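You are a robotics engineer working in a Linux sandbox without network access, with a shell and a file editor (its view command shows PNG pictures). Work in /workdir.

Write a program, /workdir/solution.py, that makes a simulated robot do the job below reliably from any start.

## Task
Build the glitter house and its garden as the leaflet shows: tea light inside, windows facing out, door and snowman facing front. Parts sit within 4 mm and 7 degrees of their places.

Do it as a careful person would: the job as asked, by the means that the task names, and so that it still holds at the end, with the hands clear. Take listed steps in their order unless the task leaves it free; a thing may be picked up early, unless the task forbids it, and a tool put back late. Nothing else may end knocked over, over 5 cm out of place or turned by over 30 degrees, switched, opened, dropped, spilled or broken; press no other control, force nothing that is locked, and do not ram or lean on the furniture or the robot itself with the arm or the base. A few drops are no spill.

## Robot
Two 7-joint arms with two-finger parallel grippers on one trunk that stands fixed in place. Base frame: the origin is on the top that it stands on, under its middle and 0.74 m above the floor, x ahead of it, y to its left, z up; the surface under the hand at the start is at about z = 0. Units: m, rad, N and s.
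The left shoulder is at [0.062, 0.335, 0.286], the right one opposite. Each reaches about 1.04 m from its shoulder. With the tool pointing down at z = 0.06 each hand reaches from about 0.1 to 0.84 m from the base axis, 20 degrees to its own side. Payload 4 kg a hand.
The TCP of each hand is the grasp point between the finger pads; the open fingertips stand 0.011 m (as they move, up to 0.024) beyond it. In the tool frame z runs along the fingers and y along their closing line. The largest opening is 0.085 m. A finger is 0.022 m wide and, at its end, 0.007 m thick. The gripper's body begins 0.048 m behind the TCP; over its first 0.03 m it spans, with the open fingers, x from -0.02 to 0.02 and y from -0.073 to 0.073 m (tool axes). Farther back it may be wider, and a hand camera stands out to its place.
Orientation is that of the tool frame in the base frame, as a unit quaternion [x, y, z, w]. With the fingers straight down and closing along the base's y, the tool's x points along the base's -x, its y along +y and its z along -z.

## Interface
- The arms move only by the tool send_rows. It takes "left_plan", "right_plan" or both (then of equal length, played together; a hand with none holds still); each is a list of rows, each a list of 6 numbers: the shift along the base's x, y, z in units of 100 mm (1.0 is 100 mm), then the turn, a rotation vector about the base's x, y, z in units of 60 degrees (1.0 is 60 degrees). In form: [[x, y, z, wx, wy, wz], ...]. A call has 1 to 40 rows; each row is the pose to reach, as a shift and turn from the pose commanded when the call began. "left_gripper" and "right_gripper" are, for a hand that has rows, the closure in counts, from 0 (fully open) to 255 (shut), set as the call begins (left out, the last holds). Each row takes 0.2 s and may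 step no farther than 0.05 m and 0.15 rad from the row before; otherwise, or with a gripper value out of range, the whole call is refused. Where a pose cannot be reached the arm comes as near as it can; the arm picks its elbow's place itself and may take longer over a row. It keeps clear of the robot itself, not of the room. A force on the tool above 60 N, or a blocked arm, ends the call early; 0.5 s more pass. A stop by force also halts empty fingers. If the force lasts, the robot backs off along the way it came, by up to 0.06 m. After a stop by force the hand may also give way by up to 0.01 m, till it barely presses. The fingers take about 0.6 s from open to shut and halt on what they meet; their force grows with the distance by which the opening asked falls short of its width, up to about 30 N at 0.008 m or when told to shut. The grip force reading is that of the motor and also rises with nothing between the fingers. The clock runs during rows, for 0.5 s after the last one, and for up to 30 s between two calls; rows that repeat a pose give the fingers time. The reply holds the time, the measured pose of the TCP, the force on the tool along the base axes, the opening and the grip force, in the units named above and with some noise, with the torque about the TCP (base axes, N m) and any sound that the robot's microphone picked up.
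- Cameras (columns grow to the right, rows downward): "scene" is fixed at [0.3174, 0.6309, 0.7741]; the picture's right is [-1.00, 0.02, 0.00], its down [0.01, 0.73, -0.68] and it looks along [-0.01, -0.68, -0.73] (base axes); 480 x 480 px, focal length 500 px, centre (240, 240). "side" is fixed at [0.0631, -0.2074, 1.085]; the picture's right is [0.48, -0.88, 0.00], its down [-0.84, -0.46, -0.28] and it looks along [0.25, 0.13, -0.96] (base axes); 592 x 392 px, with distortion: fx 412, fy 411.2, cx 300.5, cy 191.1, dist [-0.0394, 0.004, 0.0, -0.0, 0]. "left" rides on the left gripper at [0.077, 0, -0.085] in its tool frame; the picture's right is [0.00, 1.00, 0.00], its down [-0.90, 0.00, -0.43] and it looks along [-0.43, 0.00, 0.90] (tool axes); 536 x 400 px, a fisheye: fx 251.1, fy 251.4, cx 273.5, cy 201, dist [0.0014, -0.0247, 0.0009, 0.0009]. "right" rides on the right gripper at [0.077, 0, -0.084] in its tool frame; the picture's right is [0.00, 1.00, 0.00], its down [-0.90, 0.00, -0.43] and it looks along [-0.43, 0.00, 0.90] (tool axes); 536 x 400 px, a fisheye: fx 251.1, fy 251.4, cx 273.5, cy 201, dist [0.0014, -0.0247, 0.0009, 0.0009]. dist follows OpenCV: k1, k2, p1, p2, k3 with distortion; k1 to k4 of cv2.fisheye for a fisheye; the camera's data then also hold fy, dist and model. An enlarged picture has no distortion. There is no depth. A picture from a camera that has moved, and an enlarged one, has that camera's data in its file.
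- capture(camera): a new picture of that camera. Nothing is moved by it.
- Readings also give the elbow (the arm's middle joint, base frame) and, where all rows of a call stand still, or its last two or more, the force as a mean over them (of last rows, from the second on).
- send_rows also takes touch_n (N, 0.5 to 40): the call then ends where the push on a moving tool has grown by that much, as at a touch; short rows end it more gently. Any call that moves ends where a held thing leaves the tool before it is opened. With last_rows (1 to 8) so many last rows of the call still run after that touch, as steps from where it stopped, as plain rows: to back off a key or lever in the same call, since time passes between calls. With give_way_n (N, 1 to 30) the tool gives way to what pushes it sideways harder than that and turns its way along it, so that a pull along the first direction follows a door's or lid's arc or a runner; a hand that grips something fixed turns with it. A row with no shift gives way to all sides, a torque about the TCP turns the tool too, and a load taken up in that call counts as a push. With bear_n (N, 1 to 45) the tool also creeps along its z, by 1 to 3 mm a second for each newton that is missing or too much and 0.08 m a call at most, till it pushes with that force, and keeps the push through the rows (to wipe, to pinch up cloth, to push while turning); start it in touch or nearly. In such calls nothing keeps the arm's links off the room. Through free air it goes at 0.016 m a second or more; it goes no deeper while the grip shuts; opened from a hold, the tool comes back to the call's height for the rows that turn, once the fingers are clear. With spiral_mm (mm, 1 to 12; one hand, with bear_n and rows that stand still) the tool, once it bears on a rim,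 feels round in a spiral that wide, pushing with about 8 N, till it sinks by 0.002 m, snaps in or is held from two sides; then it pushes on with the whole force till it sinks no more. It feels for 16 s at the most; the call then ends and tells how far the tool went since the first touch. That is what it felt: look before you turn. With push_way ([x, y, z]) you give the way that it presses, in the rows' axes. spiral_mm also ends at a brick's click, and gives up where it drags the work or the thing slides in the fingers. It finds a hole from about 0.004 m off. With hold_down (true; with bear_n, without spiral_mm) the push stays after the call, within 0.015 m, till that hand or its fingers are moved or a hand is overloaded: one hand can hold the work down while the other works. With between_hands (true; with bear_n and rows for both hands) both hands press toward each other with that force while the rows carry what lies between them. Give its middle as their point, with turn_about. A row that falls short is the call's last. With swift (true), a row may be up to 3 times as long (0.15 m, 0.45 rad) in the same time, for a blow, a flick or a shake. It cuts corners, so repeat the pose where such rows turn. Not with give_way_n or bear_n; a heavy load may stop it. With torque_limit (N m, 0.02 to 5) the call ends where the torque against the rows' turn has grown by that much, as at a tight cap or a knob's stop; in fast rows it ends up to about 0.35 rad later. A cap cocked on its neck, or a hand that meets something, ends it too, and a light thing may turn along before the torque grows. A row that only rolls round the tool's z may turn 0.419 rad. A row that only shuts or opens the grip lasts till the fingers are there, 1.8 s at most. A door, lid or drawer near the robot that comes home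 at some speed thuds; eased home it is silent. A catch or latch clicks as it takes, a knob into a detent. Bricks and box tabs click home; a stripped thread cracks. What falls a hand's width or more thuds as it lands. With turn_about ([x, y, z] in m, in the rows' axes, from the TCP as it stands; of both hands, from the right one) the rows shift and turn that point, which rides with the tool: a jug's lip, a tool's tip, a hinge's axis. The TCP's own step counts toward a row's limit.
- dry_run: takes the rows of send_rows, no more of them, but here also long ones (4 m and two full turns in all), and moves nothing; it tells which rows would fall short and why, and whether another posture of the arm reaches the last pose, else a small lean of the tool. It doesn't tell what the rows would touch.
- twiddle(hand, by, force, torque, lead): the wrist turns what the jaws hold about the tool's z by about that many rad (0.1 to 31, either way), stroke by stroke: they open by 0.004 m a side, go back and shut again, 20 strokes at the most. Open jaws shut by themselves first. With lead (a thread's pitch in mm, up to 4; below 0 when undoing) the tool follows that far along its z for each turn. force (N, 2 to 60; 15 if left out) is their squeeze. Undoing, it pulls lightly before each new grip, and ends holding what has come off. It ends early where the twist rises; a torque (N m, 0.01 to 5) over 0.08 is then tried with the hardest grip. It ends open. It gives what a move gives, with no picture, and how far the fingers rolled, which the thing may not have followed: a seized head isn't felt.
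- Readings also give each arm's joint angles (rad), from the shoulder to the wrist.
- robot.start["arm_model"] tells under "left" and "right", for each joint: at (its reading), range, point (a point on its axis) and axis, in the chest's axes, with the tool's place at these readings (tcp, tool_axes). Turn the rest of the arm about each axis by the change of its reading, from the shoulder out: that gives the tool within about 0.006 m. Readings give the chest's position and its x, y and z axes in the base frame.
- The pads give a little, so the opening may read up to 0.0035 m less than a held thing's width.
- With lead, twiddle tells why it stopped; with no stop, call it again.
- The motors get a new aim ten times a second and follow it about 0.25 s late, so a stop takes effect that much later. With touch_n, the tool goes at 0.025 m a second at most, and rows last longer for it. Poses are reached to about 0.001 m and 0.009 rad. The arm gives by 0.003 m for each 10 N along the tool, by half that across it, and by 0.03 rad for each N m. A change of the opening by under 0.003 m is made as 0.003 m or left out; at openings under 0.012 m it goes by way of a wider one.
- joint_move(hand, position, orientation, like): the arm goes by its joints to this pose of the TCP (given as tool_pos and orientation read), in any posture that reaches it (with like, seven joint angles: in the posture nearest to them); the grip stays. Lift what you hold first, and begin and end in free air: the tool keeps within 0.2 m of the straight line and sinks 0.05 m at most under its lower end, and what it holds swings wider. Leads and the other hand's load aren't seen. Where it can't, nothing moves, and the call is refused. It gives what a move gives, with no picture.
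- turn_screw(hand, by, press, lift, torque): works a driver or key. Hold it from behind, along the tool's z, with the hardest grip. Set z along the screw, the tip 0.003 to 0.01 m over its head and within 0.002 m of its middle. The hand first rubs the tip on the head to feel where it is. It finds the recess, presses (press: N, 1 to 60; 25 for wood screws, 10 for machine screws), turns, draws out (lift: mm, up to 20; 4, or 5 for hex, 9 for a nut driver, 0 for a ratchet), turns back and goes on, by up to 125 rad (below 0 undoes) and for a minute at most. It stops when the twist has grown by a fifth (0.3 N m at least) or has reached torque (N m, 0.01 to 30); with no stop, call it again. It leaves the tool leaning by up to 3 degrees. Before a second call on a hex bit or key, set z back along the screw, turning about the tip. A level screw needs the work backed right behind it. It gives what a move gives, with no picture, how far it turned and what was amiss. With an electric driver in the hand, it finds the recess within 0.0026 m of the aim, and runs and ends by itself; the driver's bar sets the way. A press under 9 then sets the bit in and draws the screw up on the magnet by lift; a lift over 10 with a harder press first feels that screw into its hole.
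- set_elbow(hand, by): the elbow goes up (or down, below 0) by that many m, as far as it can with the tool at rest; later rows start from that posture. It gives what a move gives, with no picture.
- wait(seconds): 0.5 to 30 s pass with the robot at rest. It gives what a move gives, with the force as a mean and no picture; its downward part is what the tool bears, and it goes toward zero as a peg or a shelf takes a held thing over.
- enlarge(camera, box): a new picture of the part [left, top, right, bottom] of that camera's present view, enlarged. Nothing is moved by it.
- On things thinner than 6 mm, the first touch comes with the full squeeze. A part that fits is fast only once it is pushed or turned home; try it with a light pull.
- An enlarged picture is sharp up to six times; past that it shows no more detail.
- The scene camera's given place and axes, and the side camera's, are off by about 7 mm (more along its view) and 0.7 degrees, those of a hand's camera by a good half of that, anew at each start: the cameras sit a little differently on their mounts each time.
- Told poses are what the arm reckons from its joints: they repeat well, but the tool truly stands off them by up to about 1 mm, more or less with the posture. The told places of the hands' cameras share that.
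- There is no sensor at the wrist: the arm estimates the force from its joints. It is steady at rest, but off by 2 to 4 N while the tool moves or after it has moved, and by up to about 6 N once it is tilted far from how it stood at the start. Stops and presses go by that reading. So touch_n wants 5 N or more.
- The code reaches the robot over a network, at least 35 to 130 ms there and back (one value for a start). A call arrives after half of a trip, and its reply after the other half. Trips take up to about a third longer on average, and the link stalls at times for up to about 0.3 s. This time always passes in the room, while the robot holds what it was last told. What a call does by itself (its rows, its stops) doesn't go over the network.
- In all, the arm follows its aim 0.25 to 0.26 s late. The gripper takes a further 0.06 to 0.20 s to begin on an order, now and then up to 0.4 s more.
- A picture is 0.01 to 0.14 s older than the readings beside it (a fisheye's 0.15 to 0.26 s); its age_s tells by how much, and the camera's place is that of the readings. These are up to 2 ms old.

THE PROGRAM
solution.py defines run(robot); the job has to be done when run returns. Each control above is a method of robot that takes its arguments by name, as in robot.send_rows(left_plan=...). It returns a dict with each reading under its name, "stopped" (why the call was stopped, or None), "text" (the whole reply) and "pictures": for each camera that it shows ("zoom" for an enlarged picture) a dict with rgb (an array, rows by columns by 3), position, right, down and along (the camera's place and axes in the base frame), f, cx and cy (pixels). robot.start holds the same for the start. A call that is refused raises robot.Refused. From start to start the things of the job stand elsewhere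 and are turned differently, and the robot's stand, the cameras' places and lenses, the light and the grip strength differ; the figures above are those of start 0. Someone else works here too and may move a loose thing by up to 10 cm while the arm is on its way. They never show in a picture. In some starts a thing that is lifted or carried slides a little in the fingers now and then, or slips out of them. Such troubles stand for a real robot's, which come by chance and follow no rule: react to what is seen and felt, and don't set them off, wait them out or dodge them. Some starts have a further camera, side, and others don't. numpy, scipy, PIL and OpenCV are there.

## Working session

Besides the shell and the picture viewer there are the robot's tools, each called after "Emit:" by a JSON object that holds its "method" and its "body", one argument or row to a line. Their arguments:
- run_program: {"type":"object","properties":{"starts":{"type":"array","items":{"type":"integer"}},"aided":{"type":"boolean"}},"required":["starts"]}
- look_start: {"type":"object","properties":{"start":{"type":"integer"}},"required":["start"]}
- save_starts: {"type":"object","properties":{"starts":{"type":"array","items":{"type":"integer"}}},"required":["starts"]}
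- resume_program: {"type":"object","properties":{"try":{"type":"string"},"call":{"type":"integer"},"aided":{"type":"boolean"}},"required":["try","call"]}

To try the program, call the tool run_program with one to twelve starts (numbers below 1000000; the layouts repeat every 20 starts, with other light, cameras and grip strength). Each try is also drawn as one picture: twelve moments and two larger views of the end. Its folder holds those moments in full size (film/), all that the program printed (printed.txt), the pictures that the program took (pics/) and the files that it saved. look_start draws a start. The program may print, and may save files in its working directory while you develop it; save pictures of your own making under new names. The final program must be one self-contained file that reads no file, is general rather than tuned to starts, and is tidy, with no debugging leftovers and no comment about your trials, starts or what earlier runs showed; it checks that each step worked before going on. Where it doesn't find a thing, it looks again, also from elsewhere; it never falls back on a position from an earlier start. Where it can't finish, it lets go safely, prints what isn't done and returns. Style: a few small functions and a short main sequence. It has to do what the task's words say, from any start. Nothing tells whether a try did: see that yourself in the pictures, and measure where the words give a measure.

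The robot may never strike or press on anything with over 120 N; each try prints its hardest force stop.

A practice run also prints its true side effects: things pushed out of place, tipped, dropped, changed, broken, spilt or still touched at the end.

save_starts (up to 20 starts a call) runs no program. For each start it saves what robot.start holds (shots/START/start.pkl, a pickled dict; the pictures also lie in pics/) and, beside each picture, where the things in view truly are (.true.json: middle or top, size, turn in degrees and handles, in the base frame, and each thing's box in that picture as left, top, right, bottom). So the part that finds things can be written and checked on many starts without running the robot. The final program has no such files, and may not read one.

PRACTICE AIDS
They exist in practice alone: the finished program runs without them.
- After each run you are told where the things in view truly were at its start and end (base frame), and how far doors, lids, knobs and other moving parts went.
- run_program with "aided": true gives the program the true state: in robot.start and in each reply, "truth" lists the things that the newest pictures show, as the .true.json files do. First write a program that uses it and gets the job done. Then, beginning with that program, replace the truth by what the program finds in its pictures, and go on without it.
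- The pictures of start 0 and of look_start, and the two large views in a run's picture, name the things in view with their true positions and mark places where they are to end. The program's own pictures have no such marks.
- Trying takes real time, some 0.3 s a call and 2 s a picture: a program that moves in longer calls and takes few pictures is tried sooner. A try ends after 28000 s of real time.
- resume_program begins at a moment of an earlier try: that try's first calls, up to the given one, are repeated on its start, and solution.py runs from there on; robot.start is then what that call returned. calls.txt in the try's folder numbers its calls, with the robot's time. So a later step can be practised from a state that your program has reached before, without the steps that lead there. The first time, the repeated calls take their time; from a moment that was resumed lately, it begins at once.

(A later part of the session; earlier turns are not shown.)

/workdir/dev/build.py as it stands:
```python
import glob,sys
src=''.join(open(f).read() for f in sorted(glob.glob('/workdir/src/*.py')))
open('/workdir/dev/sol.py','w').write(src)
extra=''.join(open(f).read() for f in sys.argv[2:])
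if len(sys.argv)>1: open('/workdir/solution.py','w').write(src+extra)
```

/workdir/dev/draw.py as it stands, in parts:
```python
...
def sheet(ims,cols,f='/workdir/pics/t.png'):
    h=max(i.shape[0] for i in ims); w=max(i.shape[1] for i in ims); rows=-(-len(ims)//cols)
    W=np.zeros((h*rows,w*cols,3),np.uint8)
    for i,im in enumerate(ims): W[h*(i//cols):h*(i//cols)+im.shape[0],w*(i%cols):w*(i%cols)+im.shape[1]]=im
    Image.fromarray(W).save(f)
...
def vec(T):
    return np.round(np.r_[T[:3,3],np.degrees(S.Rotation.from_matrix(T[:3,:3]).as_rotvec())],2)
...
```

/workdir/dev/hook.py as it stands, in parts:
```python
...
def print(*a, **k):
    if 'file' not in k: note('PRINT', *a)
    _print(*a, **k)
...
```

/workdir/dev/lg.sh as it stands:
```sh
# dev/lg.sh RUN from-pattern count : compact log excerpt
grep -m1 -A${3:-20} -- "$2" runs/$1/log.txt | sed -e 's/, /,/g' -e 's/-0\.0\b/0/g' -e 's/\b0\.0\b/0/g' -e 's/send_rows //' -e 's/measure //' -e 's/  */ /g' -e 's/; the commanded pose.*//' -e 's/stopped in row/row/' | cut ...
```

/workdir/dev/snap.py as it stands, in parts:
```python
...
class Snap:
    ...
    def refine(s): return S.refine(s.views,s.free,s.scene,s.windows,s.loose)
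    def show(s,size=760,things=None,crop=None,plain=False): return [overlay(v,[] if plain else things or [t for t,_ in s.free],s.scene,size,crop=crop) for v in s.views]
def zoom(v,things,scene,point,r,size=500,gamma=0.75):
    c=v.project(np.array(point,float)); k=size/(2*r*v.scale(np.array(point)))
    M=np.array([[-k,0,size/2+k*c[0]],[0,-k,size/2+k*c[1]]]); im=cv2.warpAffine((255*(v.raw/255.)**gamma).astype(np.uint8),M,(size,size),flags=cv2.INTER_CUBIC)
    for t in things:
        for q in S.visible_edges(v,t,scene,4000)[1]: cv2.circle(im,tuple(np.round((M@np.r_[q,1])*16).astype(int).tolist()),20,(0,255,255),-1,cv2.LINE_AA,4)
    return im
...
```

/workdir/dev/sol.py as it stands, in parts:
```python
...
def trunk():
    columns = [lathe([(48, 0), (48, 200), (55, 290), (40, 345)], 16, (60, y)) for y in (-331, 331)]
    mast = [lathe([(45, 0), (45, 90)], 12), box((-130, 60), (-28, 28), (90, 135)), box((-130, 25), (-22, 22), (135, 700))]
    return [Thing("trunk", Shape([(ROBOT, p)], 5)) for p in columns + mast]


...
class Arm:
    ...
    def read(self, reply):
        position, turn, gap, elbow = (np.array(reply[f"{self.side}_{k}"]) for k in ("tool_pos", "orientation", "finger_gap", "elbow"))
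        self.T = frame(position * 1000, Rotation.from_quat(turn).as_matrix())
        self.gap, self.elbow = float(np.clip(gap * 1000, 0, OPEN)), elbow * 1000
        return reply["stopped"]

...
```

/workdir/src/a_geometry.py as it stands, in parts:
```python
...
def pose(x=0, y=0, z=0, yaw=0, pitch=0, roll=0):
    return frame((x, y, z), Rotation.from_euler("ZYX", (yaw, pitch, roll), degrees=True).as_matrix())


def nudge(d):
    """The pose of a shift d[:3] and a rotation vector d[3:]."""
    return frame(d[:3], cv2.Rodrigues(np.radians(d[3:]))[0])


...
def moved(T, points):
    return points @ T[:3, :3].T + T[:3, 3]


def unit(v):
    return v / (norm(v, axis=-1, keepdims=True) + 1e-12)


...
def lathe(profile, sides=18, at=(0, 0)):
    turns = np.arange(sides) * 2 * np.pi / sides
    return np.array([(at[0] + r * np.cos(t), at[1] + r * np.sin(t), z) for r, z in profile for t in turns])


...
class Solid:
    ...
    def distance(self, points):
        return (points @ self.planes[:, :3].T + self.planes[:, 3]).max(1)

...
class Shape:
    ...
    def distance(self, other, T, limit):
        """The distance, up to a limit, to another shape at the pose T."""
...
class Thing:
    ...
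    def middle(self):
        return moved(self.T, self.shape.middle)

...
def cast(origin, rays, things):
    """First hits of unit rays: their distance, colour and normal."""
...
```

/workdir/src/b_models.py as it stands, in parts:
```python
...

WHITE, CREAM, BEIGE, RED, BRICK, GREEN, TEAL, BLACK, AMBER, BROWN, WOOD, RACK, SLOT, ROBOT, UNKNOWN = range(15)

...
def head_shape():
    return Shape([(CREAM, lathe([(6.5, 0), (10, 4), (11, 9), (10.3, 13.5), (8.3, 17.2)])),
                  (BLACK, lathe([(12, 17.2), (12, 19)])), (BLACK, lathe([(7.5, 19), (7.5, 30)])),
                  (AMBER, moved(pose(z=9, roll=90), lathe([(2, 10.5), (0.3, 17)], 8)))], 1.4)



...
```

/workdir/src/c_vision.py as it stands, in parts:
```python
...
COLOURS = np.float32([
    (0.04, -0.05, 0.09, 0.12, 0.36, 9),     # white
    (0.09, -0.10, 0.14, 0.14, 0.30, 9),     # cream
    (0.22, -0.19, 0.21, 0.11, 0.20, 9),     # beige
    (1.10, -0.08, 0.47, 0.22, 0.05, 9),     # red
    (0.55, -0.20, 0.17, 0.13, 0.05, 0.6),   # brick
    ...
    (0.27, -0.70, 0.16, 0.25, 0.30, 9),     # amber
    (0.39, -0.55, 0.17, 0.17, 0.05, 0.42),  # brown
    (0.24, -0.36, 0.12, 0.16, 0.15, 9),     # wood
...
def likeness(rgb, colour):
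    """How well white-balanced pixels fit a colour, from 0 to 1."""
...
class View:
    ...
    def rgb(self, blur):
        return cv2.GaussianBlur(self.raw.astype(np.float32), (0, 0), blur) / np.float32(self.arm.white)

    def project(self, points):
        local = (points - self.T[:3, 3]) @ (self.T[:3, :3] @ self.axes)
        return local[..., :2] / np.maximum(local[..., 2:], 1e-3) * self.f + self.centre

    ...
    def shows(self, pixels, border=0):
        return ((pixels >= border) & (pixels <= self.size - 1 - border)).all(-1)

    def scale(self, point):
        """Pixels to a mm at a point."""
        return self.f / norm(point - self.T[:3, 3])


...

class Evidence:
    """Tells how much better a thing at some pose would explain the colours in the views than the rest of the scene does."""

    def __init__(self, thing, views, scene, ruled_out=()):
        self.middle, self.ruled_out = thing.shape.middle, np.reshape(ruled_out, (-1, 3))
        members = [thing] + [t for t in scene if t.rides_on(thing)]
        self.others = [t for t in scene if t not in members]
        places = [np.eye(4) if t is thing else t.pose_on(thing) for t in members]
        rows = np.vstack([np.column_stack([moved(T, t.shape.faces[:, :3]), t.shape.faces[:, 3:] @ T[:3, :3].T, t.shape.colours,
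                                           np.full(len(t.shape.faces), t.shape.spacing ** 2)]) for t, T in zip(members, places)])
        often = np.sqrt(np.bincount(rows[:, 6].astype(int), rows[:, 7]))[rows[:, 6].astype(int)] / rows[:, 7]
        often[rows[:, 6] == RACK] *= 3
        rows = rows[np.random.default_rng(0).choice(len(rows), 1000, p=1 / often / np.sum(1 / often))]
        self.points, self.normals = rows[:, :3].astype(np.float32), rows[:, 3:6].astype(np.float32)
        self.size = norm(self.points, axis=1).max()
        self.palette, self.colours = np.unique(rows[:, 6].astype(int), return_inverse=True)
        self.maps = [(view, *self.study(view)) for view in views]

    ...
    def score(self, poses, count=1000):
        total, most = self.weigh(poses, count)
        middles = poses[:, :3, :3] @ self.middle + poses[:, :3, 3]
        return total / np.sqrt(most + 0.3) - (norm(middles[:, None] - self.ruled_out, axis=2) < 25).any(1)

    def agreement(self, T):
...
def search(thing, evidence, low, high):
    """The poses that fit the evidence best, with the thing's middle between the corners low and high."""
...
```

View /workdir/pics/t.png

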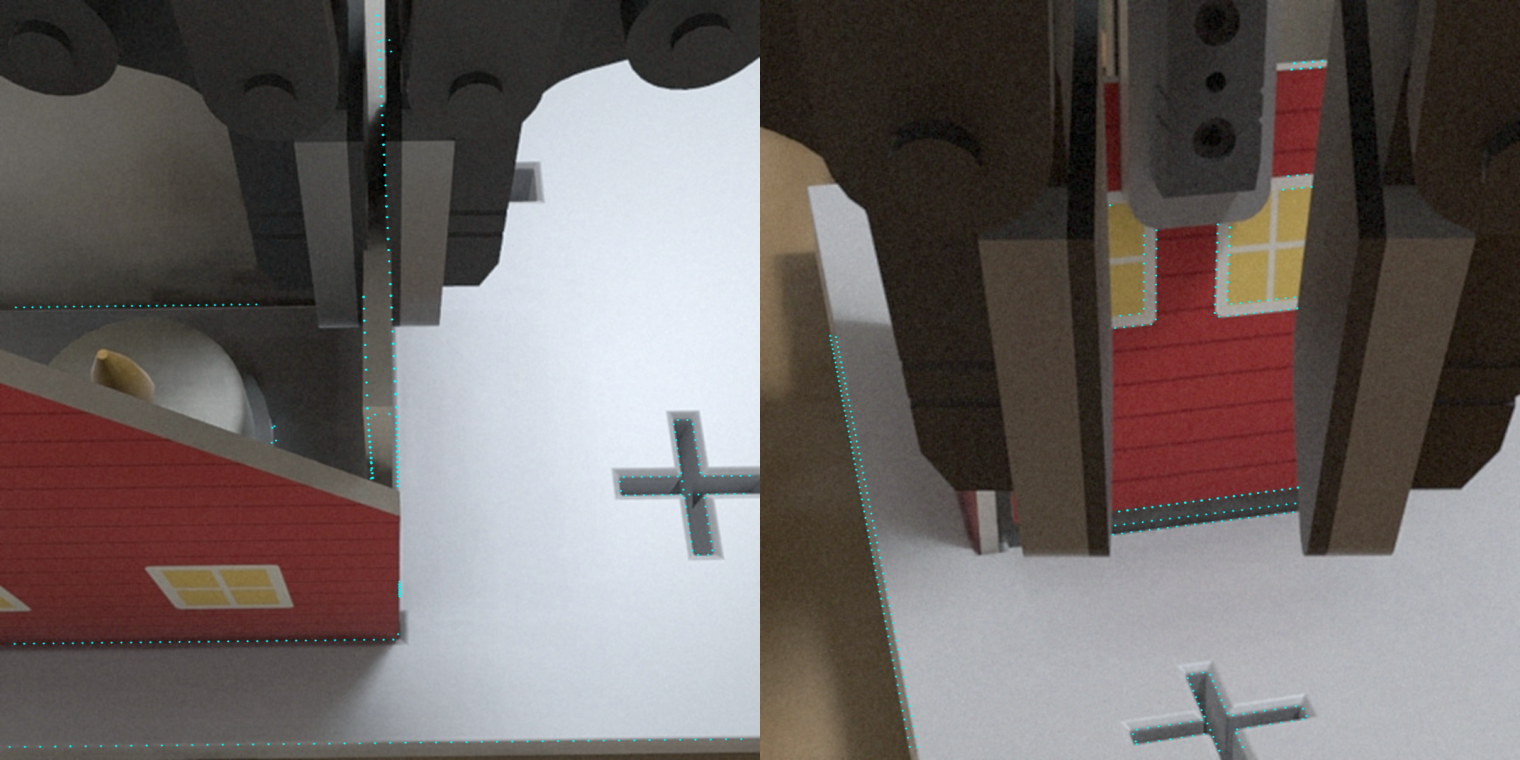

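```bash
cd /workdir && grep -h "snowman head" runs/012_start7/log.txt | grep -v "#" | cut -c1-150 | head -24; echo; grep "snowman head" runs/012_start8/log.txt | cut -c1-250 | sed -e 's/, /,/g' -e 's/.*| snowman head/head/'; bash dev/lg.sh 012_start8 "choose left fence" 8 200
```

```text
  49   81.0 spot snowman head 0.18 [175.4, -397.7, 0.5, 5.3, 2.7, 126.8]
  82  174.5 examine snowman head False col -0.02 [178.0, -401.3, -0.1, 2.3, 3.7, -45.4] true[-0.6, 2.2, 0.1] y128.0/-45 t0/4.2
  82  174.5 spot snowman head 0.18 [175.4, -397.7, 0.5, 5.3, 2.7, 126.8]
  92  195.9 examine snowman head False col -0.08 [177.8, -399.4, 0.1, 7.0, 4.6, -35.4] true[-0.4, 1.5, 0.1] y128.0/-35 t0/8.3
  92  195.9 spot snowman head 0.12 [177.5, -398.1, 0.3, -1.0, 3.3, -126.6]
 100  211.8 examine snowman head False col 0.00 [179.1, -402.3, 0.1, -0.7, -0.7, -26.6] true[-1.0, 2.1, -0.1] y128.0/-27 t0/1.0
 100  211.8 spot snowman head 0.13 [-2.7, 49.9, 10.5, 69.6, 51.1, -28.9]
 106  229.2 examine snowman head False col 0.16 [-15.8, 45.5, 9.4, 27.8, 78.8, 27.6] true[179.0, -444.9, 3.7] y128.0/77 t0/82.6
 106  229.2 spot snowman head 0.19 [522.3, -95.0, 0.4, 0.6, 3.2, 29.8]
 112  246.4 examine snowman head False col -0.08 [520.2, -94.4, 2.2, -4.7, -0.4, -47.1] true[-342.6, -306.7, -2.1] y128.0/-47 t0/4.6
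 118  255.0 spot snowman head 0.06 [518.8, -142.9, 0.1, 0.1, 0.5, 28.2]
 125  271.5 examine snowman head False col 0.07 [498.8, -158.3, 15.7, 105.8, -2.9, 57.6] true[-329.9, -230.1, 1.7] y128.0/30 t0/99.3
 125  271.5 spot snowman head 0.19 [524.0, -98.2, 1.2, -8.4, 7.6, 76.6]
 132  290.0 examine snowman head False col 0.03 [522.3, -85.6, -0.9, -1.5, -0.6, -13.1] true[-344.2, -314.8, 0.9] y128.0/-13 t0/1.6
 132  290.0 spot snowman head 0.06 [521.2, -171.2, 0.7, 6.2, 2.9, 98.6]
 139  308.6 examine snowman head False col 0.23 [516.9, -165.3, 0.2, 18.3, -24.9, 112.5] true[-339.3, -228.1, 1.3] y128.0/117 t0/26.1
 139  308.6 spot snowman head 0.12 [445.1, -188.6, 25.0, -107.1, 23.0, 140.3]
 145  322.0 examine snowman head False col -0.46 [439.3, -213.5, 12.6, 108.7, 43.9, 124.9] true[-275.7, -190.6, 1.3] y128.0/113 t0/86.0
 193  384.8 spot snowman head 0.20 [176.0, -396.7, 0.7, 7.0, 0.9, 115.7]
 202  403.6 examine snowman head False col -0.04 [179.4, -402.2, 0.7, -0.4, -1.9, -46.6] true[-1.0, 1.9, -0.7] y128.0/-47 t0/1.8
 202  403.6 spot snowman head 0.13 [176.0, -396.3, 1.2, -0.3, 12.4, -110.6]
 210  419.5 examine snowman head False col 0.05 [178.4, -402.3, 0.8, 0.3, 3.5, -37.8] true[-1.2, 2.6, -0.8] y128.0/-38 t0/3.4
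 210  419.5 spot snowman head 0.12 [16.9, 48.0, 14.3, 72.8, -24.7, -34.8]
 216  436.5 examine snowman head False col 0.09 [4.6, 51.1, 11.5, 28.2, 89.3, -33.6] true[161.8, -441.6, 4.0] y128.0/-153 t0/91.9

  49   82.6 spot snowman head 0.41 [194.9,-14.4,0.7,5.5,4.1,-69.8]
  86  196.1   #5 examine snowman head 0.73 d[2.3,-0.9,-1.6,0.5,-7.2,1.0] true[0.5,0.3,1.1] y-27.0/-1 t0/1.2
  86  196.1   #5 examine snowman head 0.72 d[1.3,0.2,-1.5,3.7,-4.1,-2.7] true[0.5,0.3,1.1] y-27.0/-10 t0/1.3
  86  196.1   #5 examine snowman head 0.72 d[2.1,-0.0,-1.5,2.2,-6.9,1.1] true[0.5,0.3,1.0] y-27.0/-2 t0/1.2
  86  196.1   #5 examine snowman head 0.73 d[1.6,-0.3,-1.6,2.6,-6.3,0.8] true[0.5,0.3,1.1] y-27.0/6 t0/1.2
  86  196.1 examine snowman head True col 0.38 [193.5,-16.0,-1.1,1.2,-0.3,6.4] true[0.5,0.3,1.1] y-27.0/6 t0/1.2
 617  886.9 choose snowman head left on snowman body lean 1/1 grip [0.0,-0.0,31.0]
 620  893.9   #94 check snowman head 0.81 d[0.4,0.3,0.9,-1.7,0.2,0.0] true[0.2,-0.5,0.1] y-27.0/6 t0/0.6
 625  901.0 pick snowman head
head 0.83 d[-0.5,0.2,-1.6,0.1,-0.0,-3.4] true[0.1,-0.9,1.5] y-24.0/6 t1/0.8 cam[0.6,1.1,0.4,-0.0,0.1,
head 0.82 d[0.2,0.1,-0.0,-0.1,0.1,-1.1] true[0.1,-0.3,1.3] y-20.0/8 t2/2.2 cam[0.8,1.0,0.4,-0.0,0.1,
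head 0.81 d[-0.1,-0.1,0.4,-0.3,-0.2,-0.9] true[0.4,-0.6,1.1] y-19.0/9 t4/4.1 cam[0.8,1.0,0.1,-0.0,0.1,-0
head 0.85 d[-0.0,-0.0,2.1,-0.7,0.7,-1.1] true[0.1,-0.1,0.6] y-18.0/8 t3/3.5 cam[0.5,1.1,-0.0,-0.0,0.1,-0.
head 0.83 d[-0.2,0.1,-0.1,0.4,-0.1,-0.7] true[0.6,-0.2,0.7] y-18.0/8 t3/3.1 cam[0.6,1.1,-0.0,-0.0,0.0,-0
head 0.84 d[0.1,-0.1,-0.0,0.1,0.0,-1.0] true[0.5,-0.2,0.7] y-16.0/9 t1/1.5 cam[0.4,0.9,0.1,-0.0,0.0,-
head 0.92 d[0.1,0.0,-0.7,0.5,1.0,-3.1] true[0.1,-0.2,0.4] y-16.0/5 t0/0.5 cam[0.4,1.1,0.0,-0.0,0.0,-0.
 657  937.3 place snowman head
 657  937.3 install snowman head DONE off [1.6,4.3]
 663 952.7 choose left fence left on base lean 15/15 grip [36.0,0,37.0]
 666 957.1 #102 check wall rack 0.00 d[0,0,0,0,0,0] | left fence 0.52 d[0,-0.1,0,0.1,0,-1.1] true[-0.9,-1.5,0] y-95.0/-96 t0/0.1
 666 957.1 pick RAISED Lost wall rack
 673 967.9 spot wall rack 0.50 [354.4,339.8,0,0,0,-85.4]
 679 978.5 #103 examine wall rack 0.62 d[-1.0,-0.7,0,0,0,2.6] 
 679 978.5 #103 examine wall rack 0.67 d[-2.7,-0.6,0,0,0,-1.4] 
 679 978.5 #103 examine wall rack 0.67 d[0.4,2.3,0,0,0,-1.3] 
 679 978.5 #103 examine wall rack 0.67 d[-0.6,-0.4,0,0,0,-1.1] 
 679 978.5 examine wall rack True col 0.57 [335.7,343.0,0,0,0,-95.2] 
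```

```bash
cd /workdir/dev && cat > t3.py <<'E'
from snap import *
ims=[]
name=sys.argv[1]
for a in sys.argv[2:]:
    run,k=a.split(':'); s=Snap('012_start'+run,int(k)); sh=s.refine(); t=s.by[name]
    ims+=[zoom(v,[t] if i else [],s.scene,t.middle(),t.shape.radius*1.3,260) for v in s.views for i in (0,1)][::1 if len(sys.argv)<6 else 2]
sheet(ims,6 if len(ims)%4 or len(ims)==12 else 4)
E
grep -h "#.*examine snowman head" ../runs/012_start{7,1,3,13,15}/log.txt | awk '{print $3}' | uniq | tr '\n' ' '; OMP_NUM_THREADS=1 python3 t3.py "snowman head" 7:4 7:5 8:5 8:95 8:101 3:4
```

```text
#4 #5 #6 #7 #8 #9 #10 #11 #12 #13 #14 #15 #16 #17 #4 #5 #6 #7 #8 #9 #4 
```

View /workdir/pics/t.png

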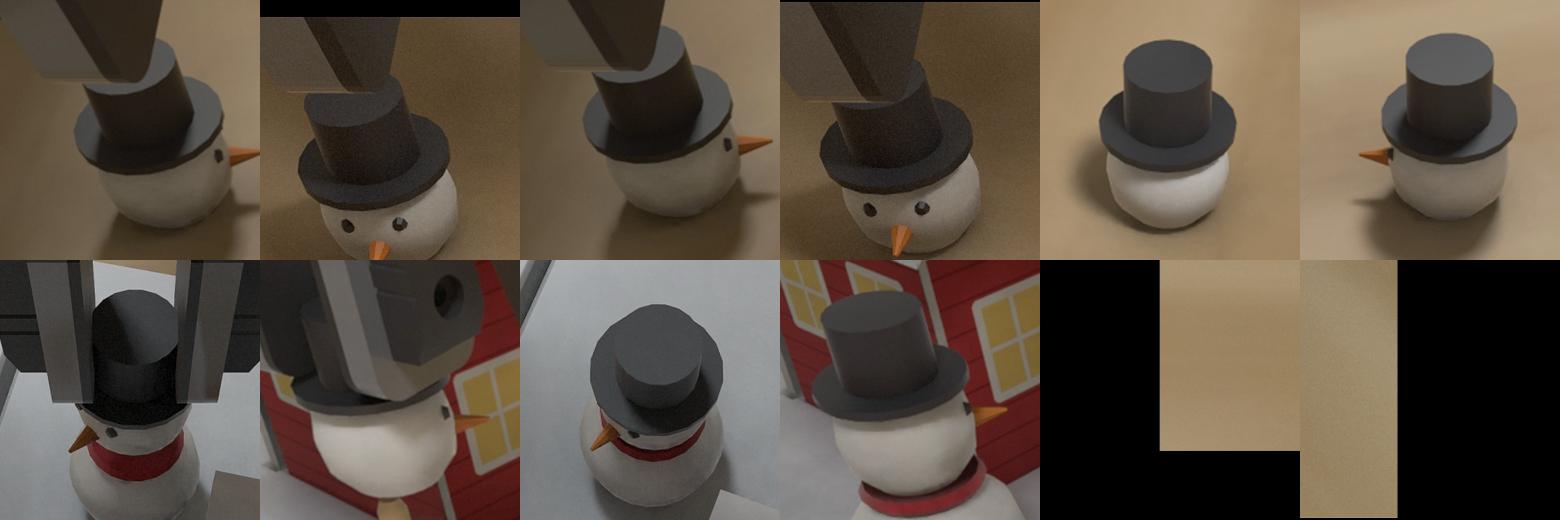

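```bash
cd /workdir/dev && cat > exam.py <<'E'
import re,glob,sys,numpy as np,collections
out=collections.defaultdict(list)
for f in sorted(sum((glob.glob(f'/workdir/runs/{p}*/log.txt') for p in sys.argv[1:]),[])):
    e=[]
    for l in open(f):
        m=re.search(r'#\d+ examine (.*?) (\d\.\d\d) d',l)
        if m: e.append(float(m[2])); continue
        m=re.search(r' examine (.*?) (True|False) col (\S+) \[.*?\] ?(?:true(\[.*?\]))?',l)
        if m:
            off=np.linalg.norm(eval(m[4])) if m[4] else 0
            out[m[1],off<6].append(f'{max(e):.2f}/{m[3]}'.replace('0.','.')); e=[]
for k in sorted(out): print(k,*out[k])
E
python3 exam.py 011 012; cat > t4.py <<'E'
from snap import *
for run,k in (('7',4),('7',5),('8',5),('8',95),('8',101),('1',4),('13',4),('15',4)):
    s=Snap('012_start'+run,k); t=s.by['snowman head']
    for v in s.views:
        c=v.project(t.middle()).astype(int); r=int(25*v.scale(t.middle())); rgb=v.rgb(0.8)[max(0,c[1]-r):c[1]+r,max(0,c[0]-r):c[0]+r].reshape(-1,3)
        L=np.log(rgb+0.03); u,w=L[:,0]-L[:,1],L[:,2]-L[:,1]; m=(u>0.42)&(w<-0.55)
        if m.sum()>30: print(run,k,v.arm.side[0],m.sum(),*(np.percentile(a[m],(10,50,90)).round(2) for a in (u,w,rgb.mean(1))))
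E
OMP_NUM_THREADS=1 python3 t4.py
```

```text
('base', np.True_) .78/.79
('left green tree half', np.True_) .94/.59
('left teal tree half', np.True_) .86/.65 .60/.56
('right green tree half', np.True_) .75/.32
('right teal tree half', np.True_) .66/.64
('roof', np.True_) .65/.71 .63/.56 .55/.66 .49/.65 .68/.64 .67/.74 .59/.56 .68/.74 .54/.66 .79/.79
('snowman body', np.False_) .25/.38 .26/.52 .32/.46 .35/.41 .30/.34 .32/.50 .39/.47 .28/.73 .28/.45 .22/.40 .27/.33 .16/.36 .18/.53 .35/.47 .38/.32 .29/.39 .18/.35 .50/.32
('snowman body', np.True_) .73/.31 .48/.29 .67/.37 .70/.24 .63/.24 .72/.24 .63/.23 .71/.25 .71/.40 .70/.32 .69/.30 .75/.43 .59/.21 .68/.32
('snowman head', np.False_) .63/.70 .53/.30 .00/-.74 .00/-.80 .61/.11 .00/-.69 .61/.16 .50/.27 .37/.16 .66/-.08 .41/.07 .31/.03 .53/.23 .08/-.46 .38/.09 .41/.18
('snowman head', np.True_) .66/.43 .68/.17 .73/.37 .78/.43 .78/.29 .63/-.02 .54/-.08 .70/.00 .70/-.04 .61/.05 .73/.38
('street lamp', np.True_) .51/.30
('tea light', np.True_) .87/.61 .54/.57 .84/.62 .79/.63 .71/.53 .71/.53 .85/.50 .79/.64 .84/.60 .56/.59 .91/.55
('tree rack', True) .23/.28 .26/.32 .57/.49 .41/.26
('wall rack', True) .67/.57 .26/.65 .21/.61 .57/.64 .21/.61 .25/.66 .24/.67 .22/.67 .21/.54 .25/.64 .26/.64 .26/.63 .19/.55 .59/.59 .40/.66 .25/.66 .64/.59 .20/.55 .42/.48
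7 4 r 524 [0.55 0.65 0.72] [-0.98 -0.8  -0.56] [0.18 0.21 0.43]
7 4 l 655 [0.55 0.61 0.67] [-1.07 -0.8  -0.58] [0.32 0.38 0.54]
7 5 r 543 [0.55 0.66 0.72] [-0.98 -0.79 -0.56] [0.17 0.21 0.41]
7 5 l 779 [0.54 0.61 0.68] [-1.07 -0.81 -0.58] [0.26 0.36 0.5 ]
8 5 r 583 [0.54 0.64 0.72] [-0.99 -0.83 -0.64] [0.21 0.24 0.48]
8 95 l 392 [0.62 0.67 0.71] [-0.9  -0.76 -0.59] [0.15 0.17 0.21]
8 95 r 407 [0.53 0.66 0.68] [-0.86 -0.77 -0.64] [0.24 0.31 0.35]
8 101 l 530 [0.58 0.65 0.7 ] [-0.9  -0.76 -0.63] [0.16 0.25 0.43]
8 101 r 537 [0.64 0.67 0.8 ] [-0.93 -0.83 -0.63] [0.24 0.32 0.41]
13 4 r 303 [0.55 0.6  0.7 ] [-0.92 -0.63 -0.57] [0.22 0.3  0.4 ]
13 4 r 245 [0.49 0.58 0.64] [-0.84 -0.68 -0.57] [0.38 0.42 0.46]
15 4 r 673 [0.55 0.65 0.72] [-0.95 -0.83 -0.65] [0.15 0.21 0.25]
15 4 r 7181 [0.42 0.44 0.52] [-0.77 -0.63 -0.57] [0.15 0.19 0.25]
```

```bash
cd /workdir && cat > dev/ed.py <<'E'
def sub(f,a,b,n=1):
    f=f if '/' in f else [p for p in __import__('glob').glob('/workdir/src/*.py') if p.split('/')[-1].startswith(f)][0]
    s=open(f).read(); assert a in s,(f,a); open(f,'w').write(s.replace(a,b) if n==0 else s.replace(a,b,n))
def between(f,a,b,new):
    f=f if '/' in f else [p for p in __import__('glob').glob('/workdir/src/*.py') if p.split('/')[-1].startswith(f)][0]
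    s=open(f).read(); i=s.index(a); j=s.index(b,i+1) if b else len(s); open(f,'w').write(s[:i]+new+s[j:])
E
cd dev && python3 - <<'E'
from ed import *
sub('b','BLACK, AMBER, BROWN, WOOD, RACK, SLOT, ROBOT, UNKNOWN = range(15)','BLACK, AMBER, ORANGE, BROWN, WOOD, RACK, SLOT, ROBOT, UNKNOWN = range(16)')
sub('b','(AMBER, moved(pose(z=9, roll=90), lathe([(2, 10.5), (0.3, 17)], 8)))','(ORANGE, moved(pose(z=9, roll=90), lathe([(2, 10.5), (0.3, 18.5)], 8)))')
sub('c','''    (0.39, -0.55, 0.17, 0.17, 0.05, 0.42),  # brown''','''    (0.65, -0.85, 0.17, 0.30, 0.08, 9),     # orange
    (0.39, -0.55, 0.17, 0.17, 0.05, 0.42),  # brown''')
sub('c','''class Evidence:''','''def in_sight(thing, eye, scene, most=400):
    """Points on the thing's faces, their colours, and how squarely each is seen from the eye (0 if it is hidden)."""
    shape = thing.shape
    chances = 1 / np.bincount(shape.colours)[shape.colours]
    chosen = np.random.default_rng(0).choice(len(chances), most, p=chances / chances.sum())
    points, normals = moved(thing.T, shape.faces[chosen, :3]), shape.faces[chosen, 3:] @ thing.T[:3, :3].T
    rays = unit(points - eye)
    free = cast(eye, rays, scene)[0] > norm(points - eye, axis=1) - 0.01
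    return points, shape.colours[chosen], free * np.maximum(0, -np.sum(normals * rays, axis=1))


def colour_fit(thing, views, scene):
    """How well the worst of the thing's colours shows where it should."""
    fit, seen = np.zeros((2, len(COLOURS)))
    for view in views:
        points, colours, weights = in_sight(thing, view.T[:3, 3], scene + view.robot_parts)
        pixels = view.project(points)
        k = view.shows(pixels)
        u, v = np.round(pixels[k]).astype(int).T
        np.add.at(fit, colours[k], weights[k] * likeness(view.rgb(0.7)[v, u], colours[k]))
        np.add.at(seen, colours[k], weights[k])
    return min(fit[seen > 8] / seen[seen > 8], default=0)


class Evidence:''')
sub('c','''        self.middle, self.ruled_out = thing.shape.middle, np.reshape(ruled_out, (-1, 3))
''','''        self.middle, self.ruled_out = thing.shape.middle, np.reshape(ruled_out, (-1, 3))
        self.blocks = [t for t in scene + trunk() if t is not thing and t.name in ("leaflet", "tray", "trunk")]
''')
sub('c','''        return total / np.sqrt(most + 0.3) - (norm(middles[:, None] - self.ruled_out, axis=2) < 25).any(1)
''','''        barred = [*(norm(middles - place, axis=1) < 25 for place in self.ruled_out),
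                  *(t.shape.solids[0].distance(moved(inv(t.T), middles)) < 8 for t in self.blocks)]
        return total / np.sqrt(most + 0.3) - np.any(barred, axis=0)
''')
sub('c',"thing.shape.middle, np.reshape(ruled_out, (-1, 3))","thing.shape.middle, ruled_out")
E
python3 build.py; cat > t_exam.py <<'E'
from snap import *
import re,collections
out=collections.defaultdict(list)
for run in sys.argv[1:]:
    k=None
    for l in open(f'/workdir/runs/{run}/log.txt'):
        m=re.search(r'#(\d+) examine',l)
        if m: k=int(m[1]); continue
        m=re.search(r' examine (.*?) (True|False) col (\S+) (\[.*?\]) ?(?:true(\[.*?\]))?',l)
        if not m or 'rack' in m[1]: continue
        s=Snap(run,k); t=s.by[m[1]]; v=np.array(eval(m[4])); t.T=S.nudge(v); true=t.middle()+(eval(m[5]) if m[5] else 0)
        ev=S.Evidence(t,s.views,s.scene); fits=[]
        for T in S.search(t,ev,t.middle()[:2]-25,t.middle()[:2]+25)[:4]:
            t.T=T; e,=S.refine(s.views,[(t,t.freedom)],s.scene); fits.append((e,S.colour_fit(t,s.views,s.scene),t.T))
        e,c,t.T=max(fits,key=lambda f:f[0]+f[1]); ok=S.norm(t.middle()-true)<6
        y=re.search(r' y(\S+)/',l)
        out[m[1],ok].append(f'{e:.2f}/{c:.2f}'.replace('0.','.')+(f'({(np.degrees(np.arctan2(t.T[1,0],t.T[0,0]))-float(y[1])+180)%360-180:.0f})' if ok and 'head' in m[1] else '')+(f'[{run[-2:]}:{k}]' if ok!=(e+c>1) else ''))
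for k in sorted(out): print(k[0],k[1],*out[k])
E
export OMP_NUM_THREADS=1; python3 t_exam.py 012_start7 012_start13 012_start15 011_start7 > /tmp/a.txt & python3 t_exam.py 012_start1 012_start3 012_start8 011_start3 011_start13 >/tmp/b.txt; wait; cat /tmp/a.txt /tmp/b.txt
```

```text
base True .78/.90
left green tree half False .46/.67[15:43]
left teal tree half True .82/.82
roof True .55/.38[t7:1] .62/.72 .65/.57 .51/.39[t7:1]
snowman body True .74/.68 .71/.65 .70/.68 .67/.69
snowman head False .62/.26 .03/.00 .29/.82[t7:7] .28/.91[t7:8] .53/.88[t7:9] .29/.93[t7:10] .36/.65[t7:11] .00/.00 .36/.00 .75/.77[t7:16] .79/.17 .00/.00
snowman head True .71/.00(139)[t7:6] .62/.00(111)[t7:13] .68/.00(122)[t7:14] .74/.41(-0)
tea light True .57/.78 .84/.67 .78/.82 .75/.81 .64/.72
left teal tree half False .38/.73[t3:147]
right green tree half False .33/.68[t1:116]
right teal tree half False .45/.75[t3:237]
roof True .69/.60 .67/.70 .81/.74 .54/.41[t3:1] .68/.69
snowman body False .07/.52 .02/.58 .02/.55 .12/.78 .03/.90 .00/.35 .07/.51 .08/.64 .36/1.00[t3:3] .36/.99[t3:4] .31/.99[t3:5] .26/.97[t3:6] .34/.98[t3:7] .45/.91[t3:8] .35/.29 .37/1.00[t3:10] .44/.99[t3:11] .38/1.00[t3:12]
snowman body True .68/.56 .59/.55 .72/.55 .62/.52 .69/.47 .69/.56 .59/.53 .66/.53 .71/.43
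snowman head False .66/.00 .00/.00 .00/.00 .55/.75[t3:6] .00/.00 .03/.00 .11/.00
snowman head True .64/.45(-10) .73/.17(16)[t8:5] .87/.89(158)
street lamp False .15/.17
tea light True .71/.76 .82/.79 .90/.73 .84/.77 .90/.77
```

```bash
cd /workdir/dev && cat > t5.py <<'E'
from snap import *
ims=[]
for a in sys.argv[1:]:
    run,k,name=a.split(':'); s=Snap(run,int(k)); t=s.by[name]
    ev=S.Evidence(t,s.views,s.scene); fits=[]
    for T in S.search(t,ev,t.middle()[:2]-25,t.middle()[:2]+25)[:4]:
        t.T=T; e,=S.refine(s.views,[(t,t.freedom)],s.scene); fits.append((e,S.colour_fit(t,s.views,s.scene),t.T))
    e,c,t.T=max(fits,key=lambda f:f[0]+f[1]); print(a,round(e,2),round(c,2),vec(t.T))
    ims+=[zoom(v,[t],s.scene,t.middle(),t.shape.radius*1.4,330) for v in s.views]
sheet(ims,4)
E
OMP_NUM_THREADS=1 python3 t5.py "012_start7:16:snowman head" "012_start3:6:snowman head" "012_start7:9:snowman head" "012_start7:1:roof"
```

```text
012_start7:16:snowman head 0.65 0.83 [ 50.92 -33.41   1.82   4.53  -7.76  18.78]
012_start3:6:snowman head 0.45 0.99 [-21.96  35.11  16.66  61.18 -61.61 -59.33]
012_start7:9:snowman head 0.43 0.88 [ 511.29 -185.85    0.52   -0.7    -7.91   95.92]
012_start7:1:roof 0.56 0.38 [ 404.2  -350.98   16.85   -0.41   -0.03 -152.01]
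```

View /workdir/pics/t.png

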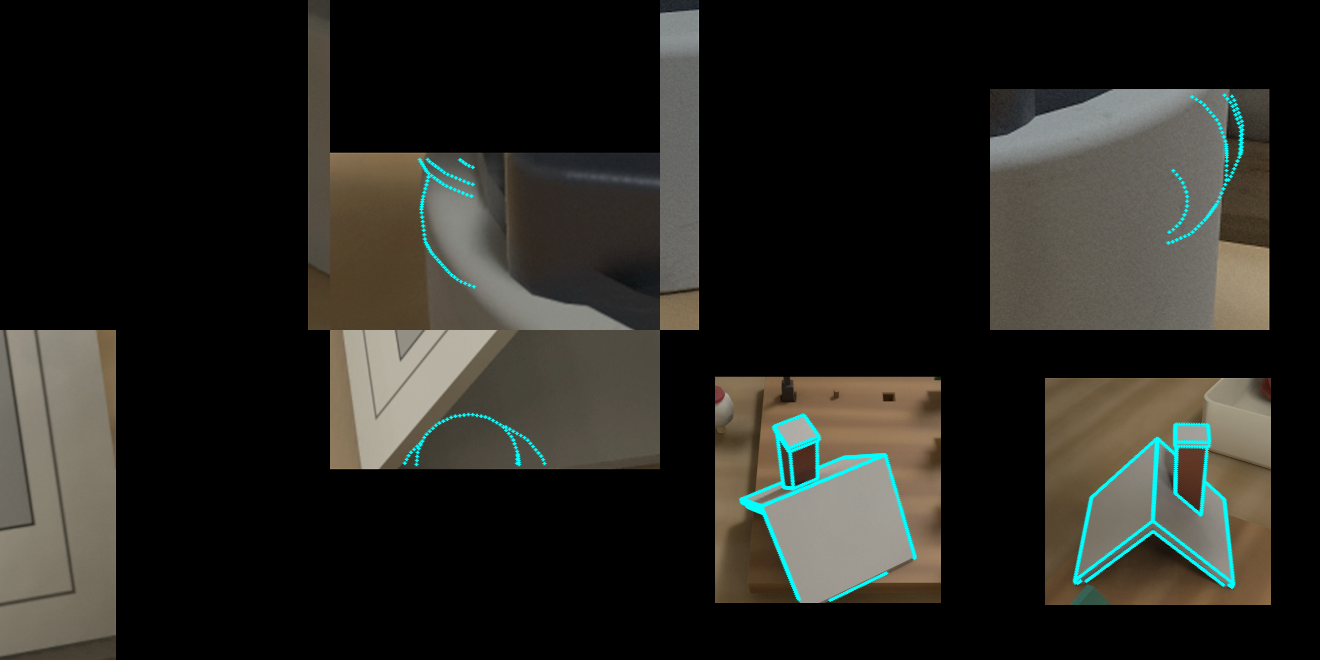

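```bash
cd /workdir/dev && python3 - <<'E'
from snap import *
for run,k,name in (('012_start7',1,'roof'),('012_start7',4,'snowman head'),('012_start7',2,'tea light'),('012_start8',5,'snowman head'),('012_start13',22,'left wall')):
    s=Snap(run,k); t=s.by[name]
    for v in s.views:
        d=S.norm(t.middle()-v.T[:3,3]); print(name,v.size,round(v.f),v.centre,'dist',round(d),'asked',round(t.shape.radius+25),'got',round(268/v.f*d),'px',v.project(t.middle()).round())
print(Snap('012_start7',0).views[0].f)
E
```

```text
roof [536 536] 1072 [272.5  34.3] dist 304 asked 104 got 76 px [273. 251.]
roof [536 536] 1076 [272.7  35.9] dist 306 asked 104 got 76 px [276. 258.]
snowman head [536 536] 1851 [-408.1  -28. ] dist 243 asked 43 got 35 px [340. 250.]
snowman head [536 536] 1851 [-416.   -12.1] dist 247 asked 43 got 36 px [251. 390.]
tea light [536 536] 1818 [ 271.3 -116.1] dist 253 asked 51 got 37 px [262. 342.]
tea light [536 536] 1824 [ 279.6 -101.9] dist 249 asked 51 got 37 px [260. 317.]
snowman head [536 536] 2000 [ 267.8 -147.6] dist 246 asked 43 got 33 px [262. 291.]
snowman head [536 536] 2000 [ 276.4 -139. ] dist 246 asked 43 got 33 px [274. 285.]
left wall [536 536] 1039 [272.3 330.8] dist 198 asked 72 got 51 px [271. 263.]
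337.1
```

```bash
cd /workdir && grep -h "snowman head" runs/012_start3/log.txt | grep -v "#\|PRINT" | cut -c1-140 | head -14; grep -h "snowman body" runs/012_start1/log.txt | grep -v "#\|PRINT" | cut -c1-140 | head -4; grep SHORT runs/012_start3/log.txt | cut -c1-330;  grep -h "DONE" runs/012_start{1,3,8,15}/log.txt | awk '{printf "%s ", $0; if (NR%3==0) print ""}' | sed -e 's/install//g' -e 's/DONE off//g' -e 's/  */ /g' -e 's/ tree half//g'
```

```text
  49   82.3 spot snowman head 0.34 [166.8, -150.9, 0.9, 2.8, 8.0, -28.2]
  80  182.5 examine snowman head False col -0.74 [130.0, -136.7, 7.9, -9.3, 78.4, 59.9] true[10.2, 58.1, 3.1] y46.0/106 t0/74.6
  80  182.5 spot snowman head 0.34 [166.8, -150.9, 0.9, 2.8, 8.0, -28.2]
  90  208.1 examine snowman head False col -0.80 [137.1, -131.1, 1.5, -3.9, 16.3, 58.0] true[10.8, 59.3, -0.9] y46.0/59 t0/16.0
  90  208.1 spot snowman head 0.08 [8.0, 48.1, 9.6, 68.3, 39.5, -29.2]
 100  237.5 examine snowman head False col 0.11 [9.9, 43.1, 0.9, -1.1, 0.5, 31.9] true[141.1, -112.4, -0.9] y46.0/32 t0/1.2
 100  237.5 spot snowman head 0.05 [168.3, -150.8, 0.7, -3.8, 6.0, -117.1]
 106  253.4 examine snowman head False col -0.69 [147.8, -111.0, 9.7, 62.1, -47.4, 13.1] true[10.5, 54.7, 2.2] y46.0/-18 t0/77.9
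 106  253.4 spot snowman head 0.20 [324.3, -496.2, 13.8, 77.9, -14.2, 19.8]
 112  269.1 examine snowman head False col 0.16 [315.9, -494.8, 18.6, 88.9, 24.7, 20.5] true[-172.1, 439.0, -3.2] y46.0/29 t0/91.6
 118  281.8 spot snowman head 0.26 [286.8, -493.7, 14.9, 71.9, 37.3, 24.7]
 124  290.5 examine snowman head True col 0.27 [304.3, -493.3, 17.3, 80.3, 33.5, 26.4] true[-162.7, 435.9, -3.3] y46.0/39 t0/86.1
 124  290.5 find_again snowman head
1426 1856.1 choose RAISED Trouble no way to grip the snowman head
  49   74.7 spot snowman body 0.31 [66.8, -444.2, 0.2, 4.0, 0.4, -25.0]
  73  151.3 examine snowman body False col 0.24 [65.0, -448.0, -1.1, -0.8, -0.3, 172.1] true[-0.7, 0.0, 1.6] y-97.0/172 t0/0.6
  73  151.3 spot snowman body 0.30 [65.5, -444.9, 0.2, 2.6, 1.6, -25.8]
  79  165.7 examine snowman body False col 0.24 [65.6, -449.3, -1.4, -3.3, 4.2, 170.4] true[-0.8, -0.0, 1.9] y-97.0/171 t0/3.5
 678  954.5   SHORT [-0.2 -0.1 -3.2] 0.5 [ 21.  29. -31.  89.  16.  66.  34.] 6 t: 954.5 / left_tool_pos: [0.4267, 0.1412, 0.2437] / left_orientation: [0.76, 0.637, -0.097, 0.085] / left_force: [0.2, -1.2, 0.3] / left_moment: [0.15, 0.01, -0.15] / left_finger_gap: 0.0147 / left_gripper_force
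 241 459.5 tea light [0.6, 0.4] 287 515.9 back wall [0.8, 0.4] 322 566.6 door wall [2.4, 0.6] 
 382 640.5 left wall [3.2, 0.5] 420 690.9 right wall [1.4, 0.3] 453 732.9 roof [1.6, 0.2] 
 531 814.3 left green [2.1, 0.8] 581 874.0 right green [1.8, 0.3] 709 1015.8 left teal [0.6, 0.2] 
 836 1175.5 right teal [0.9, 1.9] 986 1364.9 street lamp [1.8, 0.8] 157 343.1 tea light [0.7, 1.4] 
 188 395.3 back wall [2.1, 0.7] 223 446.4 door wall [0.8, 0.9] 607 863.1 left wall [3.2, 0.8] 
 644 912.1 right wall [1.7, 1.2] 680 954.5 roof [2.2, 4.2] 739 1023.3 left green [1.4, 0.7] 
 830 1143.7 right green [1.5, 1.7] 1252 1605.1 left teal [0.6, 0.2] 1313 1691.9 right teal [0.2, 0.3] 
1387 1782.4 street lamp [1.2, 0.5] 1421 1838.7 snowman body [0.8, 0.3] 116 241.4 tea light [0.8, 0.7] 
 201 328.5 back wall [1.1, 0.7] 276 412.9 door wall [2.6, 0.3] 314 461.8 left wall [1.1, 1.9] 
 352 512.2 right wall [1.1, 0.5] 384 551.1 roof [1.3, 0.7] 418 599.2 left green [1.1, 0.8] 
 454 657.1 right green [1.7, 1.6] 499 724.8 left teal [0.3, 0.8] 545 780.6 right teal [0.3, 0.2] 
 578 824.1 street lamp [1.4, 0.5] 611 873.6 snowman body [0.5, 1.0] 657 937.3 snowman head [1.6, 4.3] 
 129 242.9 tea light [0.7, 0.6] 167 292.1 back wall [2.2, 2.3] 201 341.0 door wall [2.1, 2.1] 
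 242 390.8 left wall [0.7, 1.9] 283 441.7 right wall [0.8, 0.7] 314 481.0 roof [2.9, 4.0] 
 386 575.3 left green [1.2, 0.4] 419 620.3 right green [1.0, 1.5] 
```

```bash
cd /workdir && grep -h "snowman body" runs/012_start1/log.txt | grep -v "#\|PRINT" | cut -c1-140 | sed -n '5,16p'; grep -c "dry:" runs/012*/log.txt; grep -h "dry:" runs/012_start1/log.txt | tail -3; bash dev/lg.sh 012_start3 "choose roof" 10 210
```

```text
  79  165.7 spot snowman body 0.25 [68.6, -446.2, 0.2, 1.2, -3.9, -2.6]
  85  180.0 examine snowman body False col 0.24 [64.5, -448.0, -1.0, -0.5, 0.3, -110.7] true[-0.8, -0.0, 1.5] y-97.0/-111 t0/0.5
  85  180.0 spot snowman body 0.50 [362.7, -553.7, 0.4, 4.0, -6.3, 66.9]
  92  199.1 examine snowman body False col 0.33 [367.9, -545.3, -0.5, 25.0, 0.1, 69.1] true[-309.5, 105.3, 3.0] y-97.0/68 t0/23.5
  92  199.1 spot snowman body 0.56 [347.1, -553.4, 0.7, 4.0, -12.4, 31.6]
  98  210.9 examine snowman body False col 0.36 [340.6, -542.0, 0.2, 21.3, -6.3, 69.0] true[-279.4, 102.3, 2.0] y-97.0/68 t0/20.9
 104  222.0 spot snowman body 0.42 [352.1, -547.8, 0.7, 9.1, -12.5, 73.3]
 110  234.4 examine snowman body False col 0.53 [366.2, -546.3, 1.3, 22.0, -3.8, 63.4] true[-305.6, 106.5, 0.9] y-97.0/62 t0/21.2
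 110  234.4 spot snowman body 0.42 [365.8, -544.7, 1.1, 24.1, -3.5, 69.9]
 116  247.8 examine snowman body False col 0.47 [330.6, -552.8, 17.1, 60.8, 74.2, 48.0] true[-290.8, 108.2, 8.9] y-97.0/83 t0/92.1
 116  247.8 spot snowman body 0.60 [383.7, -552.1, 0.9, 20.3, 3.2, -107.6]
 122  259.8 examine snowman body False col 0.32 [338.3, -549.4, 14.2, 67.7, 58.9, 51.1] true[-297.7, 108.5, 9.1] y-97.0/72 t0/85.9
runs/012_start1/log.txt:0
runs/012_start13/log.txt:0
runs/012_start15/log.txt:0
runs/012_start3/log.txt:0
runs/012_start7/log.txt:0
runs/012_start8/log.txt:0
 649 919.6 choose roof right on base lean 1/0 grip [22.0,8.0,71.0]
 652 925.5 #114 check roof 0.87 d[-0.6,0.4,-0.9,0.6,0.7,0] true[-0.7,-1.0,2.4] y-132.0/-132 t0/0.5
 656 931.0 right gap 19.6 F [0,0.6,0.5] z 101.1 
 657 932.6 pick roof
 663 940.3 #115 base 0.83 d[-0.4,1.3,-0.6,0,0,0.1] | roof 0.78 d[1.1,-1.4,-0.7,0,-0.1,-0.2] true[0.9,-0.6,1.8] y-91.0/-91 t1/0.1 cam[0.4,0.2,0.3,-0.1,0.1,0]
 667 942.8 #116 base 0.86 d[-1.5,-0.4,-0.5,0,0,0] | roof 0.78 d[-0.1,-0.1,0.3,0,0,0] true[0.9,-0.3,1.8] y-91.0/-91 t1/0.1 cam[0.2,0.1,0.5,0,0.1,0]
 671 945.4 #117 base 0.90 d[-0.1,-0.1,-0.3,0,0,0] | roof 0.79 d[0,0.3,-0.2,0,0,0.1] true[1.7,-0.4,1.4] y-91.0/-91 t1/0.2 cam[0.2,0.1,0.5,-0.1,0.1,0]
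 674 949.6 right gap 19.6 F [0.4,-1.4,4.9] z 160.0 
 676 949.6 #118 base 0.91 d[1.0,0.3,0,0,0,0] | roof 0.79 d[0.1,-0.6,0.1,-0.3,0,0.2] true[1.4,0.3,2.3] y-91.0/-91 t1/0.7 cam[0.1,0.1,0.7,-0.1,0.1,-0.1]
 678 954.5 SHORT [-0.2 -0.1 -3.2] 0.5 [ 21. 29. -31. 89. 16. 66. 34.] 6 t: 954.5 / left_tool_pos: [0.4267,0.1412,0.2437] / left_orientation: [0.76,0.637,-0.097,0.085] / left_force: [0.2,-1.2,0.3] / left_moment:
 680 954.5 #119 base 0.91 d[0.2,0.1,-0.2,0,0,-0.1] | roof 0.75 d[1.3,-1.2,0.1,-3.6,0.4,-0.9] true[1.0,-0.1,1.4] y-92.0/-92 t5/4.3 cam[0,0,0.8,-0.1,0.1,-0.1]
```

```bash
cd /workdir/dev && python3 - <<'E'
from snap import *
ims=[]
for k in (118,119):
    s=Snap('012_start3',k); s.refine(); ims+=s.show(390,[s.by[n] for n in('roof','door wall','back wall','right wall','left wall')])
sheet(ims,4)
E
bash lg.sh 2>/dev/null; cd ..; bash dev/lg.sh 012_start15 "choose roof" 10 210 | tail -5
```

```text
 308 476.1 right gap 19.6 F [-0.6,0.1,3.4] z 158.8 
 310 476.1 #40 base 0.94 d[-0.1,-0.3,-0.3,0,0,0] | roof 0.79 d[-0.2,-1.3,0.1,-0.9,0.2,-0.2] true[1.6,-0.2,0.8] y-79.0/-79 t2/1.6 cam[0.2,0,0.5,0,0.1,0]
 314 481.0 #41 base 0.90 d[0.4,0.5,-0.1,0,0,0] | roof 0.76 d[0.1,-0.9,1.1,-2.5,-0.4,0.3] true[0.8,-0.6,0.8] y-78.0/-79 t5/4.0 cam[0.3,0.2,0.4,-0.1,0.1,0]
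 314 481.0 place roof
 314 481.0 install roof DONE off [2.9,4.0]
```

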